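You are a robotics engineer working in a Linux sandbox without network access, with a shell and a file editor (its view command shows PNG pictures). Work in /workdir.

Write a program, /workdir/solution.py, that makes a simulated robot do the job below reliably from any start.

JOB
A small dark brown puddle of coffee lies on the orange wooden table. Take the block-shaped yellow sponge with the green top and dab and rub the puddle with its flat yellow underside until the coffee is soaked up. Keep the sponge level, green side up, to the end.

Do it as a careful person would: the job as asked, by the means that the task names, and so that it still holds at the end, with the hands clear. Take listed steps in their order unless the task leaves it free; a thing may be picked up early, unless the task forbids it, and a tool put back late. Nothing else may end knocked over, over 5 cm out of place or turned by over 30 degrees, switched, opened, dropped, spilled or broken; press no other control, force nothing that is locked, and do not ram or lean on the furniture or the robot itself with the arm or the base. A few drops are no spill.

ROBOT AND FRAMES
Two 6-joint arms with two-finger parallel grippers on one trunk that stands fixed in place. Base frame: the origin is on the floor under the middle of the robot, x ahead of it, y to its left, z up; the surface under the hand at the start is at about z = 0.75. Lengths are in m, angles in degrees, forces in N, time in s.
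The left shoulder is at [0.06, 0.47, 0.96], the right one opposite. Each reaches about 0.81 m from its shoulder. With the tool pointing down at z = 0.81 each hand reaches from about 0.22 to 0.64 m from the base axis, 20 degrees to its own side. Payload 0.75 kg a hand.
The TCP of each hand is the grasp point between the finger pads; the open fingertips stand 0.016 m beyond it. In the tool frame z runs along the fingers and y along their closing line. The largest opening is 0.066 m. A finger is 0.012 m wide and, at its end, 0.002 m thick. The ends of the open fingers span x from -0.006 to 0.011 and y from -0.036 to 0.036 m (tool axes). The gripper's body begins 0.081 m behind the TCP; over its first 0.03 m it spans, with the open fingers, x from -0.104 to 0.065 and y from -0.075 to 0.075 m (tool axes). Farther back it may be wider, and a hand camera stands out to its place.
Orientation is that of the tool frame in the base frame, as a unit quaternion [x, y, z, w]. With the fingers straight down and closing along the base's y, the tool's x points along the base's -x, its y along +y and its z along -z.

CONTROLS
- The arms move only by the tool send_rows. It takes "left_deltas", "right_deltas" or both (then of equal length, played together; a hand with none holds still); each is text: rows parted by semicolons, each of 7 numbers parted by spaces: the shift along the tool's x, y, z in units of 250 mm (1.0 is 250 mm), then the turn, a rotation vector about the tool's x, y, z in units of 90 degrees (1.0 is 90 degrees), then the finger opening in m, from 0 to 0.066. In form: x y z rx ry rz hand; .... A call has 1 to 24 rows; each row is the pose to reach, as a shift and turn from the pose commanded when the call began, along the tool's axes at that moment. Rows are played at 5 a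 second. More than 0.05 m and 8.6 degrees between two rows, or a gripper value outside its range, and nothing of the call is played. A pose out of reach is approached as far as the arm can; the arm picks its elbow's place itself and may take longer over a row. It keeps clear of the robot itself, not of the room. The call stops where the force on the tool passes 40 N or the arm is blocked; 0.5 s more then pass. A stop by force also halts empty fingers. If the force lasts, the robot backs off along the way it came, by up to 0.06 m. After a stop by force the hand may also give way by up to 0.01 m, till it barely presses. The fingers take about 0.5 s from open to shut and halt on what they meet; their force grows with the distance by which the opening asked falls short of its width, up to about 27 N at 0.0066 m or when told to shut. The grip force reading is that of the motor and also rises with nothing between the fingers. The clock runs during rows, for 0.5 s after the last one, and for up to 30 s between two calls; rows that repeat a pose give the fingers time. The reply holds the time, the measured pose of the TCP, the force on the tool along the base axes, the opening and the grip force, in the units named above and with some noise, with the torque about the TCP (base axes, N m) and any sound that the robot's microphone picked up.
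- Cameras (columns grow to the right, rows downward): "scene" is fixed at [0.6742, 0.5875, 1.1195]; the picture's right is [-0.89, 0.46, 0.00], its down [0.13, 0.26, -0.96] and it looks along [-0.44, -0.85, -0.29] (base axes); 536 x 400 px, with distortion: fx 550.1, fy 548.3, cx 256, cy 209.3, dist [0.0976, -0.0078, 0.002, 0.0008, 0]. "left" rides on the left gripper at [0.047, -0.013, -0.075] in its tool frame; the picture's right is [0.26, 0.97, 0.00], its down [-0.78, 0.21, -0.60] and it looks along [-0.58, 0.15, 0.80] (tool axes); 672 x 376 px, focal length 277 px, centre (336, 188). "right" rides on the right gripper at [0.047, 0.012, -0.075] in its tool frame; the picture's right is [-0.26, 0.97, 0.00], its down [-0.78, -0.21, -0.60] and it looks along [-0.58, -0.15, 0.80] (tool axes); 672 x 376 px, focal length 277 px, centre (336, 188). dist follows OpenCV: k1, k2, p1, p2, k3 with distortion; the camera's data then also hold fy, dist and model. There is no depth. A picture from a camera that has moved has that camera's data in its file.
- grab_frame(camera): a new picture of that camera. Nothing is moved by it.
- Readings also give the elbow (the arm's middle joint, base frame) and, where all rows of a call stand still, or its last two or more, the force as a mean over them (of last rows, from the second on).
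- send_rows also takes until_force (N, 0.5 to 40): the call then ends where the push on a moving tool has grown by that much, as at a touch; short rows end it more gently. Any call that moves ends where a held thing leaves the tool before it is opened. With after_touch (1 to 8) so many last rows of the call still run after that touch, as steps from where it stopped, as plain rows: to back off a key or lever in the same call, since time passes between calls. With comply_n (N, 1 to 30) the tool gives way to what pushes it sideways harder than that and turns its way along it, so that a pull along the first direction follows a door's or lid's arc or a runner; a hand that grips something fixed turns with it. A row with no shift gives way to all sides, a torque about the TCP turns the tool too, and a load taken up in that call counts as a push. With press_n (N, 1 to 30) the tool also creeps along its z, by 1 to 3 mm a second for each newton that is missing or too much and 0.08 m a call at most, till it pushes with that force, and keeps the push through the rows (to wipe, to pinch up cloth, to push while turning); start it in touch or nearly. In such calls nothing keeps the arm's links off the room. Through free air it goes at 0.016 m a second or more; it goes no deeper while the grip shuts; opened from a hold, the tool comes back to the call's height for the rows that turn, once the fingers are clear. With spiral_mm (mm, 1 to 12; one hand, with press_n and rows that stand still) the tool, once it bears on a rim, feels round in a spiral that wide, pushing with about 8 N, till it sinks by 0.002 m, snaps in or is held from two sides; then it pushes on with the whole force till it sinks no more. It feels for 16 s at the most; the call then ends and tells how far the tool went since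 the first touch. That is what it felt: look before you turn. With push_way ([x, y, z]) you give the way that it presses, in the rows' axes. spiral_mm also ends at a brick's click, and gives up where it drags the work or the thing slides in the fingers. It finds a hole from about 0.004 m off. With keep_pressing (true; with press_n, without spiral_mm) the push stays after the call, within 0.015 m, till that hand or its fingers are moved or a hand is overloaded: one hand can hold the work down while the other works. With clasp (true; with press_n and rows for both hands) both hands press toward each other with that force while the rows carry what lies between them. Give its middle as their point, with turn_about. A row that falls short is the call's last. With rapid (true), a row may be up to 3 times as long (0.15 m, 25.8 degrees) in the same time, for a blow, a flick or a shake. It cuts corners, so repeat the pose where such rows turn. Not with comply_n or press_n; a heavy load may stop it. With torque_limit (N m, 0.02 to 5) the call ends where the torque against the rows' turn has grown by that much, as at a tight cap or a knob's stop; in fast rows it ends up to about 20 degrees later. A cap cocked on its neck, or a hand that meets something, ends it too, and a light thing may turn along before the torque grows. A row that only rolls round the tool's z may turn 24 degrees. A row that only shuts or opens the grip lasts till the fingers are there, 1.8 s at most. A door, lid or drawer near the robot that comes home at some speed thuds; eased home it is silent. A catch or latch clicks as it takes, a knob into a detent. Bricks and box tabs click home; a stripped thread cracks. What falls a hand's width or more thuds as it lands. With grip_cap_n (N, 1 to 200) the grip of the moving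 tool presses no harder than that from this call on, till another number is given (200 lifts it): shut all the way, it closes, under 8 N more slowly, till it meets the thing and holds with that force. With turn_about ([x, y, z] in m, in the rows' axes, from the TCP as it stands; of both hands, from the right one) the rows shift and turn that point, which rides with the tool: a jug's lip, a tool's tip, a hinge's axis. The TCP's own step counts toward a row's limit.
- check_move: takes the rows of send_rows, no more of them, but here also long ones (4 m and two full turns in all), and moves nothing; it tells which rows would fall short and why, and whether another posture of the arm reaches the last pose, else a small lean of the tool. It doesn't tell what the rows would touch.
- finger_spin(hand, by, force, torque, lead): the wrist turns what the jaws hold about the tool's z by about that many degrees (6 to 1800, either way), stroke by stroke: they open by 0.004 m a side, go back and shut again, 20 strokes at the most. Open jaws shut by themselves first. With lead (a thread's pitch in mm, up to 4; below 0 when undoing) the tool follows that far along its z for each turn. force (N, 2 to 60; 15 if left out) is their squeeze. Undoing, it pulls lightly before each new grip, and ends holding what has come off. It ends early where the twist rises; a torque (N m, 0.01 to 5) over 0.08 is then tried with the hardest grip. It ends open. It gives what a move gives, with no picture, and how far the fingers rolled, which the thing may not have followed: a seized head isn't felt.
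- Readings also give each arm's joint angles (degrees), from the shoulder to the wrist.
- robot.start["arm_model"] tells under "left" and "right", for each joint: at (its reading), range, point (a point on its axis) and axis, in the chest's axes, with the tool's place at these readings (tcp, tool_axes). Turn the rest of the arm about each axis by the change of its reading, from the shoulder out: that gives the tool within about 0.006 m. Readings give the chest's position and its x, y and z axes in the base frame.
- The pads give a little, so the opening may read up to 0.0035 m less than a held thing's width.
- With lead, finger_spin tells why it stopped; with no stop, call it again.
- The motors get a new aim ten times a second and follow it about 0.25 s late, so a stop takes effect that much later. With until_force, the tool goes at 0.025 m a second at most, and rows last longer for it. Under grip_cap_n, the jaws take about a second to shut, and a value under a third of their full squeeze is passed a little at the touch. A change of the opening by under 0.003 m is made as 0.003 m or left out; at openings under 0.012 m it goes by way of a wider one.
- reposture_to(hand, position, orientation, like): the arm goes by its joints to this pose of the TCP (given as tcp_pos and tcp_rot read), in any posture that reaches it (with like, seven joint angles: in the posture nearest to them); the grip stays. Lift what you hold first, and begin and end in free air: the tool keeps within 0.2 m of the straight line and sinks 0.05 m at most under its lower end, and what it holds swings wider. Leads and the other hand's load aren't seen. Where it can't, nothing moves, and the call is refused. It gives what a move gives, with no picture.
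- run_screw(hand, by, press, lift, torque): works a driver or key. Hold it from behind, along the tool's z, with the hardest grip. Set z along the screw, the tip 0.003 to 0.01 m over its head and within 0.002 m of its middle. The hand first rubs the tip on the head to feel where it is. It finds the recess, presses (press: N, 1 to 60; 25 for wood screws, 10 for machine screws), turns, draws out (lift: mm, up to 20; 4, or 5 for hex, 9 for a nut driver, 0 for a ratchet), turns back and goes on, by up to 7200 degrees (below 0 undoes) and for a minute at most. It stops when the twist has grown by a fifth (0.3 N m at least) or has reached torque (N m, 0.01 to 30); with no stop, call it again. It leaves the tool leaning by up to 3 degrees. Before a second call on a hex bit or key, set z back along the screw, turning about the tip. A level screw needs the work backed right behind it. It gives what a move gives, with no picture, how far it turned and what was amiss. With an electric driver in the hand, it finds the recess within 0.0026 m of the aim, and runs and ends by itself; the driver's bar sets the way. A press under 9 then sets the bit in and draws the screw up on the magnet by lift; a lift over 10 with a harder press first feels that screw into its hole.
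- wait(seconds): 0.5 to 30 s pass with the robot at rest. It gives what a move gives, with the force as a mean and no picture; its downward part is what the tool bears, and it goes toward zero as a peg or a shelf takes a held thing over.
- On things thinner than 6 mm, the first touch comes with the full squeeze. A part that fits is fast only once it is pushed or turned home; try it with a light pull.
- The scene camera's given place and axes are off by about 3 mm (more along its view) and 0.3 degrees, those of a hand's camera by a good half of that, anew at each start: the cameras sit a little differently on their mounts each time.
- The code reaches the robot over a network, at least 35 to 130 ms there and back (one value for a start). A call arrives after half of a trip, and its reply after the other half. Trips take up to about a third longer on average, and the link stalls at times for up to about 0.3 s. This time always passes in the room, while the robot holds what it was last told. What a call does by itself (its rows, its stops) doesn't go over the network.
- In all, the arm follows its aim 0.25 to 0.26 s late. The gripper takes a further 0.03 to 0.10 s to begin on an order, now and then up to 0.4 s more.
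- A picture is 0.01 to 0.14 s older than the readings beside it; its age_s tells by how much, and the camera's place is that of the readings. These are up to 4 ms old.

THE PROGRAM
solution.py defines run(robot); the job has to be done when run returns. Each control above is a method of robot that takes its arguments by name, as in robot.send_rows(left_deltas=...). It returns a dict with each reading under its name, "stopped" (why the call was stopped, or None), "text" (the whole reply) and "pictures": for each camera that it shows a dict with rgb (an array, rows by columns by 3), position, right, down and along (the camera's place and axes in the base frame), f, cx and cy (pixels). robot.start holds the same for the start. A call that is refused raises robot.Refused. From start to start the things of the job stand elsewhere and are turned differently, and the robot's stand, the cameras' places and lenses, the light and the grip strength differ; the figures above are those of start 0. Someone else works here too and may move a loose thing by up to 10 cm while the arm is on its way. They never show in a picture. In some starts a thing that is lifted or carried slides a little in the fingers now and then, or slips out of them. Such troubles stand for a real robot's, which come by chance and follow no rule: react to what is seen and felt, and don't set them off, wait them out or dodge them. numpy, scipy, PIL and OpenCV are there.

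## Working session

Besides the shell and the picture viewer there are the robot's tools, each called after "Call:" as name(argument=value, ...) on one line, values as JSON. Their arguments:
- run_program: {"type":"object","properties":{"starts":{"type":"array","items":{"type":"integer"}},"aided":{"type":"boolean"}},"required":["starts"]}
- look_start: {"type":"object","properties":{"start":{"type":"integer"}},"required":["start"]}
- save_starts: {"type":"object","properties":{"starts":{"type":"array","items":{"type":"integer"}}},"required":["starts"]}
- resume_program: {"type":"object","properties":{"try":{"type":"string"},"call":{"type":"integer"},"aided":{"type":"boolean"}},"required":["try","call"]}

Start 0 reads:
clock: 0.0
left_tcp_pos: [0.3861, 0.16, 0.9676]
left_tcp_rot: [0.001, 1.0, 0.005, -0.005]
left_ft_force: [-0.2, 0.1, -1.3]
left_moment: [-0.06, -0.01, 0.01]
left_width: 0.066
left_grasp_force: 0.1
left_joint angles: [43.6, 19.8, 0.0, 80.7, 0.0, 80.4, 43.5]
left_elbow: [0.1741, 0.3611, 1.2219]
right_tcp_pos: [0.3886, -0.1532, 0.9662]
right_tcp_rot: [-0.001, 1.0, -0.004, -0.004]
right_ft_force: [-0.3, 0.6, -0.2]
right_moment: [-0.06, -0.01, 0.0]
right_width: 0.066
right_grasp_force: 0.1
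right_joint angles: [43.9, 21.1, 0.0, 79.0, 0.0, 80.6, 43.8]
right_elbow: [0.1779, -0.3571, 1.2181]
chest position: [-0.0001, -0.0001, 0.9597]
chest axes: [[1.0, -0.0004, 0.0], [0.0004, 1.0, 0.0], [0.0, 0.0, 1.0]]
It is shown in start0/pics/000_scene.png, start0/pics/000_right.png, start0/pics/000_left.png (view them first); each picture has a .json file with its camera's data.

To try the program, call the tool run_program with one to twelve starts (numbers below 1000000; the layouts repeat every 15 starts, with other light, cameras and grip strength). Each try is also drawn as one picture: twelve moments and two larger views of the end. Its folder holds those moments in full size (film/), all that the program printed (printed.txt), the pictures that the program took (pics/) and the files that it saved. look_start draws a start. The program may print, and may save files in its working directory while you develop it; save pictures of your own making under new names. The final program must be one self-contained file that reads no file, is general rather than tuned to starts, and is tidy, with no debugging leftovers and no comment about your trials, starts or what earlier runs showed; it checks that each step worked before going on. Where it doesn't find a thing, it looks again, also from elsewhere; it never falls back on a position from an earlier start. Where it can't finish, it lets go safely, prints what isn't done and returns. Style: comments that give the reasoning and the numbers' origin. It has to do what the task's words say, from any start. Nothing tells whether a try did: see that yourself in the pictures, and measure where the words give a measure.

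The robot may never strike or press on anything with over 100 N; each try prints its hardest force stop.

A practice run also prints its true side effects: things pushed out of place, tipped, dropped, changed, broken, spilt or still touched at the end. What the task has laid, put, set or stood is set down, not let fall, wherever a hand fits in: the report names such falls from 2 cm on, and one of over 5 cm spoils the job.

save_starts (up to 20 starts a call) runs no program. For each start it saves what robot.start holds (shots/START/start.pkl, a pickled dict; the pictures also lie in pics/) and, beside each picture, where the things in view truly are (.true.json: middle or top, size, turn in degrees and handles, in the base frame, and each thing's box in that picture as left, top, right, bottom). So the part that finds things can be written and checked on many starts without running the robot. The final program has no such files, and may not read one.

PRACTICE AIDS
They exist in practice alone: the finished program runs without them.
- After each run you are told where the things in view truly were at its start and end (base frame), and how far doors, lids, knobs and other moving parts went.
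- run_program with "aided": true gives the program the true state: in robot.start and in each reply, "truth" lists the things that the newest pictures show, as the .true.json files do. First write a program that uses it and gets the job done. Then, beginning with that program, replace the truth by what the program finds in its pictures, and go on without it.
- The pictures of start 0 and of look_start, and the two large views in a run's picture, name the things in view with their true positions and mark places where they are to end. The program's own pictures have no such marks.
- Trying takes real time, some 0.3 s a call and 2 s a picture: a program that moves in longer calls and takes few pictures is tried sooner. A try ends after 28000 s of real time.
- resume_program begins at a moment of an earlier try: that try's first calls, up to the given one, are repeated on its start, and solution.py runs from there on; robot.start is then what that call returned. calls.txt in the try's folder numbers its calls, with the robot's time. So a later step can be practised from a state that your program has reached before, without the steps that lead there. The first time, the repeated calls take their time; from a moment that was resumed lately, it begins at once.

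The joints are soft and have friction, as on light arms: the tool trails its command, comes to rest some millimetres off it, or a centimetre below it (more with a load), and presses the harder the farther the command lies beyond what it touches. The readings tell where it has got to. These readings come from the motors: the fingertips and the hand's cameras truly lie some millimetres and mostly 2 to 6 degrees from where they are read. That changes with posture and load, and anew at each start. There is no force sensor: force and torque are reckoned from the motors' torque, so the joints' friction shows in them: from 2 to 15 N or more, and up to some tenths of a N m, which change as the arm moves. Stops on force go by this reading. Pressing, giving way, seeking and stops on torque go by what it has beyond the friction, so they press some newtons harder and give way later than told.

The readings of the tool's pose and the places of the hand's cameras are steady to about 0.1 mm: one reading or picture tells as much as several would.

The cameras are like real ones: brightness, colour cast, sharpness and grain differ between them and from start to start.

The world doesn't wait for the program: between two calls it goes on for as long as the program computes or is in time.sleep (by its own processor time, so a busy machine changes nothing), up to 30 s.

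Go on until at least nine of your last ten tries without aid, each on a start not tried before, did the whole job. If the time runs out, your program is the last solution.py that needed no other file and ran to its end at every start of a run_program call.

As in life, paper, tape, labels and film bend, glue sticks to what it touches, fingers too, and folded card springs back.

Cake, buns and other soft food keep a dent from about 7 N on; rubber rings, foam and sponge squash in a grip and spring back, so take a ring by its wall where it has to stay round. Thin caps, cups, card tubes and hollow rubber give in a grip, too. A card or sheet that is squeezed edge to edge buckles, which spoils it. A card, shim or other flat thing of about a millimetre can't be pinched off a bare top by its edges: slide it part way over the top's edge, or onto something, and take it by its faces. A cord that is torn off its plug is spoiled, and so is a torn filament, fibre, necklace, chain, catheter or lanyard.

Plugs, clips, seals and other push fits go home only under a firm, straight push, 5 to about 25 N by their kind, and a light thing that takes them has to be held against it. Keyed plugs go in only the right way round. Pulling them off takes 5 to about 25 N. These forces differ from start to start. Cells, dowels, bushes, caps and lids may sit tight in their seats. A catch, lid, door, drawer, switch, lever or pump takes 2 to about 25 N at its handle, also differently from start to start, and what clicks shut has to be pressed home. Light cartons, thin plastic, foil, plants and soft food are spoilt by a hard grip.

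```bash
cd /workdir; ls -laR . | head -50; cat start0/pics/*.json; nproc; free -g; python3 -c "import cv2, scipy, numpy; print(cv2.__version__, scipy.__version__, numpy.__version__)"; pip list 2>/dev/null
```

```text
.:
total 16
drwxr-xr-x  4 agent agent 4096 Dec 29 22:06 .
drwxr-xr-x 22 root  root  4096 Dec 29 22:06 ..
drwxr-xr-x  2 agent agent 4096 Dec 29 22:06 pics
drwxr-xr-x  3 agent agent 4096 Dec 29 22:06 start0

./pics:
total 8
drwxr-xr-x 2 agent agent 4096 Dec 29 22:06 .
drwxr-xr-x 4 agent agent 4096 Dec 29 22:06 ..

./start0:
total 12
drwxr-xr-x 3 agent agent 4096 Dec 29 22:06 .
drwxr-xr-x 4 agent agent 4096 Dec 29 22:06 ..
drwxr-xr-x 2 agent agent 4096 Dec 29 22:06 pics

./start0/pics:
total 1024
drwxr-xr-x 2 agent agent   4096 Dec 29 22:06 .
drwxr-xr-x 3 agent agent   4096 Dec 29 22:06 ..
-rw-r--r-- 1 agent agent    197 Jan  1  1970 000_left.json
-rw-r--r-- 1 agent agent 387596 Jan  1  1970 000_left.png
-rw-r--r-- 1 agent agent    200 Jan  1  1970 000_right.json
-rw-r--r-- 1 agent agent 375176 Jan  1  1970 000_right.png
-rw-r--r-- 1 agent agent    274 Jan  1  1970 000_scene.json
-rw-r--r-- 1 agent agent 259868 Jan  1  1970 000_scene.png
{"position": [0.3401, 0.1472, 1.0431], "right": [-0.2543, 0.967, 0.0145], "down": [0.7816, 0.1966, 0.5919], "along": [0.5696, 0.1619, -0.8059], "f": 277.2, "cx": 336.0, "cy": 188.0, "age_s": 0.108}{"position": [0.3421, -0.1402, 1.0413], "right": [0.2556, 0.9667, -0.0075], "down": [0.7803, -0.2017, 0.592], "along": [0.5708, -0.1571, -0.8059], "f": 277.2, "cx": 336.0, "cy": 188.0, "age_s": 0.095}{"position": [0.6742, 0.5875, 1.1195], "right": [-0.8877, 0.4604, 0.0], "down": [0.1338, 0.258, -0.9569], "along": [-0.4405, -0.8494, -0.2906], "f": 550.1, "cx": 256.0, "cy": 209.3, "fy": 548.3, "dist": [0.0976, -0.0078, 0.002, 0.0008, 0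], "model": "radial", "age_s": 0.112}2
               total        used        free      shared  buff/cache   available
Mem:               3           0           3           0           0           3
Swap:              0           0           0
4.12.0 1.16.1 2.3.5
```

View /workdir/start0/pics/000_scene.png

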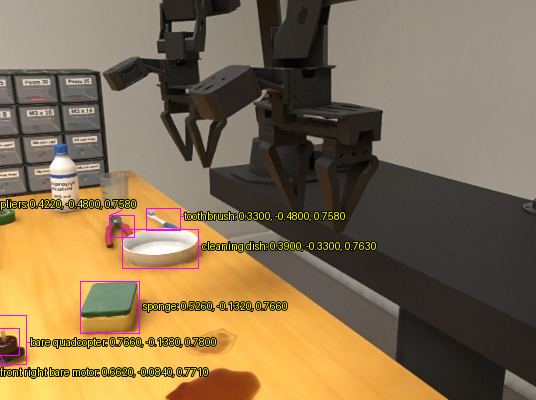

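View /workdir/start0/pics/000_left.png

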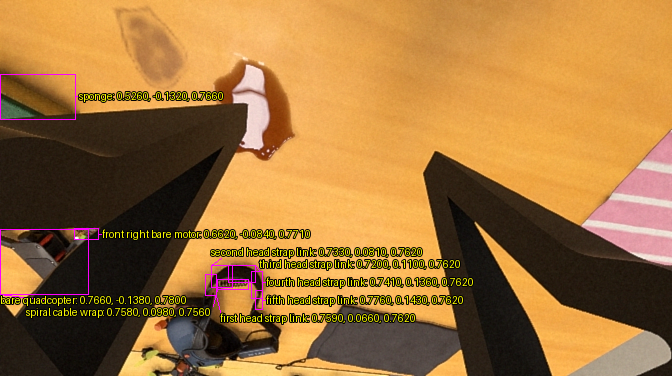

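View /workdir/start0/pics/000_right.png

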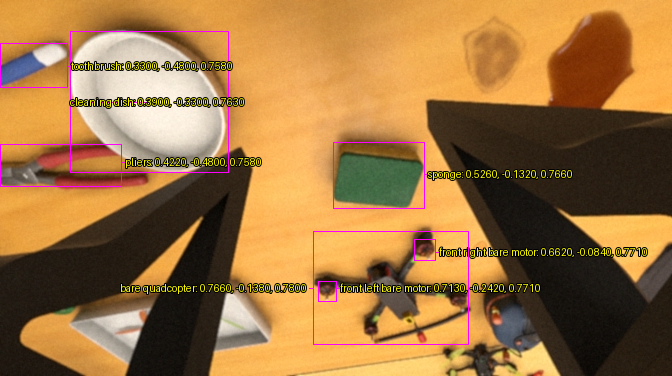

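Call:
save_starts(starts=[0,1,2,3,4,5,6,7,8,9,10,11,12,13,14,15,16,17,18,19])

```text
shots/0: start.pkl, pics/000_scene.true.json, pics/000_right.true.json, pics/000_left.true.json
shots/1: start.pkl, pics/000_scene.true.json, pics/000_right.true.json, pics/000_left.true.json
shots/2: start.pkl, pics/000_scene.true.json, pics/000_right.true.json, pics/000_left.true.json
shots/3: start.pkl, pics/000_scene.true.json, pics/000_right.true.json, pics/000_left.true.json
shots/4: start.pkl, pics/000_scene.true.json, pics/000_right.true.json, pics/000_left.true.json
shots/5: start.pkl, pics/000_scene.true.json, pics/000_right.true.json, pics/000_left.true.json
shots/6: start.pkl, pics/000_scene.true.json, pics/000_right.true.json, pics/000_left.true.json
shots/7: start.pkl, pics/000_scene.true.json, pics/000_right.true.json, pics/000_left.true.json
shots/8: start.pkl, pics/000_scene.true.json, pics/000_right.true.json, pics/000_left.true.json
shots/9: start.pkl, pics/000_scene.true.json, pics/000_right.true.json, pics/000_left.true.json
shots/10: start.pkl, pics/000_scene.true.json, pics/000_right.true.json, pics/000_left.true.json
shots/11: start.pkl, pics/000_scene.true.json, pics/000_right.true.json, pics/000_left.true.json
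shots/12: start.pkl, pics/000_scene.true.json, pics/000_right.true.json, pics/000_left.true.json
shots/13: start.pkl, pics/000_scene.true.json, pics/000_right.true.json, pics/000_left.true.json
shots/14: start.pkl, pics/000_scene.true.json, pics/000_right.true.json, pics/000_left.true.json
shots/15: start.pkl, pics/000_scene.true.json, pics/000_right.true.json, pics/000_left.true.json
shots/16: start.pkl, pics/000_scene.true.json, pics/000_right.true.json, pics/000_left.true.json
shots/17: start.pkl, pics/000_scene.true.json, pics/000_right.true.json, pics/000_left.true.json
shots/18: start.pkl, pics/000_scene.true.json, pics/000_right.true.json, pics/000_left.true.json
shots/19: start.pkl, pics/000_scene.true.json, pics/000_right.true.json, pics/000_left.true.json
```

```bash
cd /workdir; ls -R shots/0; cat shots/0/pics/*.true.json; python3 -c "
import pickle
d=pickle.load(open('shots/0/start.pkl','rb'))
for k,v in d.items():
    if k=='pictures':
        for c,p in v.items(): print(c,{a:(b.shape if a=='rgb' else b) for a,b in p.items()})
    else: print(repr(k),v)
"
```

```text
shots/0:
pics
start.pkl

shots/0/pics:
000_left.json
000_left.png
000_left.true.json
000_right.json
000_right.png
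000_right.true.json
000_scene.json
000_scene.png
000_scene.true.json
{"time_s": 0.0, "things": [{"name": "sponge", "centre": [0.526, -0.132, 0.766], "corners": [[0.537, -0.185, 0.767], [0.571, -0.102, 0.753], [0.515, -0.079, 0.767], [0.481, -0.162, 0.779]], "top_z": 0.782, "box": [0, 74, 75, 119]}, {"name": "cleaning dish", "centre": [0.39, -0.33, 0.763], "size": [0.136, 0.133, 0.026], "yaw": 180.0, "tilt": 0, "foot_top_z": [0.75, 0.776]}, {"name": "front right bare motor", "centre": [0.662, -0.084, 0.771], "moves": "turns", "axis": [0.0, 0.0, 1.0], "pivot": [0.662, -0.084, 0.766], "now": -0.0, "shut_open": [0.0, 360.0], "box": [74, 228, 98, 239]}, {"name": "pliers", "centre": [0.422, -0.48, 0.758], "size": [0.173, 0.04, 0.016], "yaw": -100.0, "tilt": 1, "foot_top_z": [0.748, 0.767], "handles": [[0.437, -0.441, 0.757]]}, {"name": "toothbrush", "centre": [0.33, -0.48, 0.758], "size": [0.19, 0.015, 0.017], "yaw": -85.0, "tilt": 0, "foot_top_z": [0.75, 0.767], "handles": [[0.326, -0.442, 0.754]]}, {"name": "front left bare motor", "centre": [0.713, -0.242, 0.771], "moves": "turns", "axis": [0.0, 0.0, 1.0], "pivot": [0.713, -0.242, 0.766], "now": 0.0, "shut_open": [0.0, 360.0]}, {"name": "third head strap link", "centre": [0.72, 0.11, 0.762], "moves": "turns", "axis": [0.0, 0.0, 1.0], "pivot": [0.719, 0.093, 0.762], "now": -0.0, "shut_open": [-60.0, 60.0], "box": [228, 265, 255, 282]}, {"name": "fourth head strap link", "centre": [0.741, 0.136, 0.762], "moves": "turns", "axis": [0.0, 0.0, 1.0], "pivot": [0.723, 0.128, 0.762], "now": -0.0, "shut_open": [-60.0, 60.0], "box": [251, 271, 262, 298]}, {"name": "second head strap link", "centre": [0.733, 0.081, 0.762], "moves": "turns", "axis": [0.0, 0.0, 1.0], "pivot": [0.747, 0.071, 0.762], "now": -0.0, "shut_open": [-60.0, 60.0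], "box": [211, 265, 232, 287]}, {"name": "bare quadcopter", "centre": [0.766, -0.138, 0.78], "size": [0.199, 0.203, 0.059], "yaw": -162.0, "tilt": 0, "foot_top_z": [0.75, 0.809], "box": [0, 229, 88, 294]}, {"name": "spiral cable wrap", "centre": [0.758, 0.098, 0.756], "size": [0.047, 0.012, 0.012], "yaw": 112.0, "tilt": 0, "foot_top_z": [0.75, 0.762], "box": [217, 279, 248, 289]}, {"name": "first head strap link", "centre": [0.759, 0.066, 0.762], "moves": "turns", "axis": [0.0, 0.0, 1.0], "pivot": [0.77, 0.061, 0.762], "now": -0.0, "shut_open": [-60.0, 60.0], "box": [205, 274, 216, 295]}, {"name": "fifth head strap link", "centre": [0.776, 0.143, 0.762], "moves": "turns", "axis": [0.0, 0.0, 1.0], "pivot": [0.76, 0.144, 0.762], "now": -0.0, "shut_open": [-60.0, 60.0], "box": [255, 290, 262, 309]}]}{"time_s": 0.0, "things": [{"name": "sponge", "centre": [0.526, -0.132, 0.766], "corners": [[0.537, -0.185, 0.767], [0.571, -0.102, 0.753], [0.515, -0.079, 0.767], [0.481, -0.162, 0.779]], "top_z": 0.782, "box": [333, 142, 424, 208]}, {"name": "cleaning dish", "centre": [0.39, -0.33, 0.763], "size": [0.136, 0.133, 0.026], "yaw": 180.0, "tilt": 0, "foot_top_z": [0.75, 0.776], "box": [70, 31, 228, 172]}, {"name": "front right bare motor", "centre": [0.662, -0.084, 0.771], "moves": "turns", "axis": [0.0, 0.0, 1.0], "pivot": [0.662, -0.084, 0.766], "now": -0.0, "shut_open": [0.0, 360.0], "box": [414, 239, 435, 260]}, {"name": "pliers", "centre": [0.422, -0.48, 0.758], "size": [0.173, 0.04, 0.016], "yaw": -100.0, "tilt": 1, "foot_top_z": [0.748, 0.767], "handles": [[0.437, -0.441, 0.757]], "box": [0, 144, 121, 186]}, {"name": "toothbrush", "centre": [0.33, -0.48, 0.758], "size": [0.19, 0.015, 0.017], "yaw": -85.0, "tilt": 0, "foot_top_z": [0.75, 0.767], "handles": [[0.326, -0.442, 0.754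]], "box": [0, 43, 67, 87]}, {"name": "front left bare motor", "centre": [0.713, -0.242, 0.771], "moves": "turns", "axis": [0.0, 0.0, 1.0], "pivot": [0.713, -0.242, 0.766], "now": 0.0, "shut_open": [0.0, 360.0], "box": [318, 281, 336, 301]}, {"name": "third head strap link", "centre": [0.72, 0.11, 0.762], "moves": "turns", "axis": [0.0, 0.0, 1.0], "pivot": [0.719, 0.093, 0.762], "now": -0.0, "shut_open": [-60.0, 60.0]}, {"name": "fourth head strap link", "centre": [0.741, 0.136, 0.762], "moves": "turns", "axis": [0.0, 0.0, 1.0], "pivot": [0.723, 0.128, 0.762], "now": -0.0, "shut_open": [-60.0, 60.0]}, {"name": "second head strap link", "centre": [0.733, 0.081, 0.762], "moves": "turns", "axis": [0.0, 0.0, 1.0], "pivot": [0.747, 0.071, 0.762], "now": -0.0, "shut_open": [-60.0, 60.0]}, {"name": "bare quadcopter", "centre": [0.766, -0.138, 0.78], "size": [0.199, 0.203, 0.059], "yaw": -162.0, "tilt": 0, "foot_top_z": [0.75, 0.809], "box": [313, 231, 468, 344]}, {"name": "spiral cable wrap", "centre": [0.758, 0.098, 0.756], "size": [0.047, 0.012, 0.012], "yaw": 112.0, "tilt": 0, "foot_top_z": [0.75, 0.762]}, {"name": "first head strap link", "centre": [0.759, 0.066, 0.762], "moves": "turns", "axis": [0.0, 0.0, 1.0], "pivot": [0.77, 0.061, 0.762], "now": -0.0, "shut_open": [-60.0, 60.0]}, {"name": "fifth head strap link", "centre": [0.776, 0.143, 0.762], "moves": "turns", "axis": [0.0, 0.0, 1.0], "pivot": [0.76, 0.144, 0.762], "now": -0.0, "shut_open": [-60.0, 60.0]}]}{"time_s": 0.0, "things": [{"name": "sponge", "centre": [0.526, -0.132, 0.766], "corners": [[0.537, -0.185, 0.767], [0.571, -0.102, 0.753], [0.515, -0.079, 0.767], [0.481, -0.162, 0.779]], "top_z": 0.782, "box": [80, 281, 139, 333]}, {"name": "cleaning dish", "centre": [0.39, -0.33, 0.763], "size": [0.136, 0.133,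 0.026], "yaw": 180.0, "tilt": 0, "foot_top_z": [0.75, 0.776], "box": [122, 229, 198, 268]}, {"name": "front right bare motor", "centre": [0.662, -0.084, 0.771], "moves": "turns", "axis": [0.0, 0.0, 1.0], "pivot": [0.662, -0.084, 0.766], "now": -0.0, "shut_open": [0.0, 360.0], "box": [-9, 328, 19, 355]}, {"name": "pliers", "centre": [0.422, -0.48, 0.758], "size": [0.173, 0.04, 0.016], "yaw": -100.0, "tilt": 1, "foot_top_z": [0.748, 0.767], "handles": [[0.437, -0.441, 0.757]], "box": [109, 215, 134, 237]}, {"name": "toothbrush", "centre": [0.33, -0.48, 0.758], "size": [0.19, 0.015, 0.017], "yaw": -85.0, "tilt": 0, "foot_top_z": [0.75, 0.767], "handles": [[0.326, -0.442, 0.754]], "box": [146, 208, 180, 230]}, {"name": "front left bare motor", "centre": [0.713, -0.242, 0.771], "moves": "turns", "axis": [0.0, 0.0, 1.0], "pivot": [0.713, -0.242, 0.766], "now": 0.0, "shut_open": [0.0, 360.0]}, {"name": "third head strap link", "centre": [0.72, 0.11, 0.762], "moves": "turns", "axis": [0.0, 0.0, 1.0], "pivot": [0.719, 0.093, 0.762], "now": -0.0, "shut_open": [-60.0, 60.0]}, {"name": "fourth head strap link", "centre": [0.741, 0.136, 0.762], "moves": "turns", "axis": [0.0, 0.0, 1.0], "pivot": [0.723, 0.128, 0.762], "now": -0.0, "shut_open": [-60.0, 60.0]}, {"name": "second head strap link", "centre": [0.733, 0.081, 0.762], "moves": "turns", "axis": [0.0, 0.0, 1.0], "pivot": [0.747, 0.071, 0.762], "now": -0.0, "shut_open": [-60.0, 60.0]}, {"name": "bare quadcopter", "centre": [0.766, -0.138, 0.78], "size": [0.199, 0.203, 0.059], "yaw": -162.0, "tilt": 0, "foot_top_z": [0.75, 0.809], "box": [-35, 315, 26, 364]}, {"name": "spiral cable wrap", "centre": [0.758, 0.098, 0.756], "size": [0.047, 0.012, 0.012], "yaw": 112.0, "tilt": 0, "foot_top_z": [0.75, 0.762]}, {"name": "first head strap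 link", "centre": [0.759, 0.066, 0.762], "moves": "turns", "axis": [0.0, 0.0, 1.0], "pivot": [0.77, 0.061, 0.762], "now": -0.0, "shut_open": [-60.0, 60.0]}, {"name": "fifth head strap link", "centre": [0.776, 0.143, 0.762], "moves": "turns", "axis": [0.0, 0.0, 1.0], "pivot": [0.76, 0.144, 0.762], "now": -0.0, "shut_open": [-60.0, 60.0]}]}'stopped' None
'text' clock: 0.0
left_tcp_pos: [0.3861, 0.16, 0.9676]
left_tcp_rot: [0.001, 1.0, 0.005, -0.005]
left_ft_force: [-0.2, 0.1, -1.3]
left_moment: [-0.06, -0.01, 0.01]
left_width: 0.066
left_grasp_force: 0.1
left_joint angles: [43.6, 19.8, 0.0, 80.7, 0.0, 80.4, 43.5]
left_elbow: [0.1741, 0.3611, 1.2219]
right_tcp_pos: [0.3886, -0.1532, 0.9662]
right_tcp_rot: [-0.001, 1.0, -0.004, -0.004]
right_ft_force: [-0.3, 0.6, -0.2]
right_moment: [-0.06, -0.01, 0.0]
right_width: 0.066
right_grasp_force: 0.1
right_joint angles: [43.9, 21.1, 0.0, 79.0, 0.0, 80.6, 43.8]
right_elbow: [0.1779, -0.3571, 1.2181]
chest position: [-0.0001, -0.0001, 0.9597]
chest axes: [[1.0, -0.0004, 0.0], [0.0004, 1.0, 0.0], [0.0, 0.0, 1.0]]
'clock' 0.0
'left_tcp_pos' [0.3861, 0.16, 0.9676]
'left_tcp_rot' [0.001, 1.0, 0.005, -0.005]
'left_ft_force' [-0.2, 0.1, -1.3]
'left_moment' [-0.06, -0.01, 0.01]
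'left_width' 0.066
'left_grasp_force' 0.1
'left_joint angles' [43.6, 19.8, 0.0, 80.7, 0.0, 80.4, 43.5]
'left_elbow' [0.1741, 0.3611, 1.2219]
'right_tcp_pos' [0.3886, -0.1532, 0.9662]
'right_tcp_rot' [-0.001, 1.0, -0.004, -0.004]
'right_ft_force' [-0.3, 0.6, -0.2]
'right_moment' [-0.06, -0.01, 0.0]
'right_width' 0.066
'right_grasp_force' 0.1
'right_joint angles' [43.9, 21.1, 0.0, 79.0, 0.0, 80.6, 43.8]
'right_elbow' [0.1779, -0.3571, 1.2181]
'chest position' [-0.0001, -0.0001, 0.9597]
'chest axes' [[1.0, -0.0004, 0.0], [0.0004, 1.0, 0.0], [0.0, 0.0, 1.0]]
scene {'position': array([0.6742, 0.5875, 1.1195]), 'right': array([-0.8877,  0.4604,  0.    ]), 'down': array([ 0.1338,  0.258 , -0.9569]), 'along': array([-0.4405, -0.8494, -0.2906]), 'f': 550.1, 'cx': 256.0, 'cy': 209.3, 'fy': 548.3, 'dist': array([ 0.0976, -0.0078,  0.002 ,  0.0008,  0.    ]), 'model': 'radial', 'age_s': 0.112, 'rgb': (400, 536, 3)}
right {'position': array([ 0.3421, -0.1402,  1.0413]), 'right': array([ 0.2556,  0.9667, -0.0075]), 'down': array([ 0.7803, -0.2017,  0.592 ]), 'along': array([ 0.5708, -0.1571, -0.8059]), 'f': 277.2, 'cx': 336.0, 'cy': 188.0, 'age_s': 0.095, 'rgb': (376, 672, 3)}
left {'position': array([0.3401, 0.1472, 1.0431]), 'right': array([-0.2543,  0.967 ,  0.0145]), 'down': array([0.7816, 0.1966, 0.5919]), 'along': array([ 0.5696,  0.1619, -0.8059]), 'f': 277.2, 'cx': 336.0, 'cy': 188.0, 'age_s': 0.108, 'rgb': (376, 672, 3)}
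'arm_model' {'left': {'at': [43.56, 19.82, 0.01, 80.68, -0.01, 80.35, 43.47], 'range': [[-175.0, 175.0], [-104.0, 70.0], [0.0, 0.0], [2.0, 178.0], [-175.0, 175.0], [-105.0, 126.0], [-175.0, 175.0]], 'point': [[0.06, 0.47, -0.048], [0.06, 0.47, 0.0], [0.06, 0.47, 0.0], [0.1743, 0.3613, 0.262], [0.3168, 0.2258, 0.2256], [0.3881, 0.158, 0.2074], [0.3869, 0.1591, 0.1026]], 'axis': [[0.0, 0.0, -1.0], [0.6891, 0.7247, 0.0], [0.0, 0.0, 0.0], [0.6891, 0.7247, 0.0], [-0.7125, 0.6776, 0.1823], [0.6891, 0.7246, 0.0002], [0.0106, -0.0105, 0.9999]], 'slides': [False, False, False, False, False, False, False], 'tcp': [0.386, 0.1601, 0.0076], 'tool_axes': [[-1.0, 0.0008, 0.0099], [0.0009, 0.9999, 0.0104], [-0.0098, 0.0105, -0.9999]]}, 'right': {'at': [43.92, 21.1, 0.0, 78.98, 0.04, 80.6, 43.78], 'range': [[-175.0, 175.0], [-104.0, 70.0], [0.0, 0.0], [2.0, 178.0], [-175.0, 175.0], [-105.0, 126.0], [-175.0, 175.0]], 'point': [[0.06, -0.47, -0.0481], [0.06, -0.47, 0.0], [0.06, -0.47, 0.0], [0.1778, -0.3565, 0.2584], [0.3196, -0.2199, 0.2234], [0.3906, -0.1516, 0.2059], [0.3896, -0.1525, 0.1012]], 'axis': [[0.0, 0.0, 1.0], [-0.6937, 0.7203, 0.0], [0.0, 0.0, 0.0], [-0.6937, 0.7203, 0.0], [0.7091, 0.683, -0.1751], [-0.6936, 0.7204, 0.0006], [-0.0091, -0.0079, -0.9999]], 'slides': [False, False, False, False, False, False, False], 'tcp': [0.3888, -0.1532, 0.0062], 'tool_axes': [[-1.0, -0.0015, 0.0084], [-0.0016, 1.0, -0.0079], [-0.0083, -0.0079, -0.9999]]}}
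```

```bash
cd /workdir; mkdir -p dev; cat > dev/mont.py <<'E'
import pickle, numpy as np, cv2, sys
def load(s): return pickle.load(open(f'/workdir/shots/{s}/start.pkl','rb'))
if __name__=='__main__':
    for name,ss in (('a',range(0,5)),('b',range(5,10)),('c',range(10,15)),('d',range(15,20))):
        rows=[]
        for s in ss:
            d=load(s)['pictures']
            ims=[]
            for c in ('scene','right','left'):
                im=d[c]['rgb']
                im=cv2.resize(im,(int(im.shape[1]*330/im.shape[0]),330),interpolation=cv2.INTER_AREA)
                ims.append(im)
            r=np.hstack(ims).copy()
            cv2.putText(r,str(s),(5,25),0,0.9,(255,0,0),2)
            rows.append(r)
        w=max(r.shape[1] for r in rows)
        rows=[np.pad(r,((0,0),(0,w-r.shape[1]),(0,0))) for r in rows]
        cv2.imwrite(f'/workdir/dev/m_{name}.png',np.vstack(rows)[:,:,::-1])
E
python3 dev/mont.py
```

```text
(no output)
```

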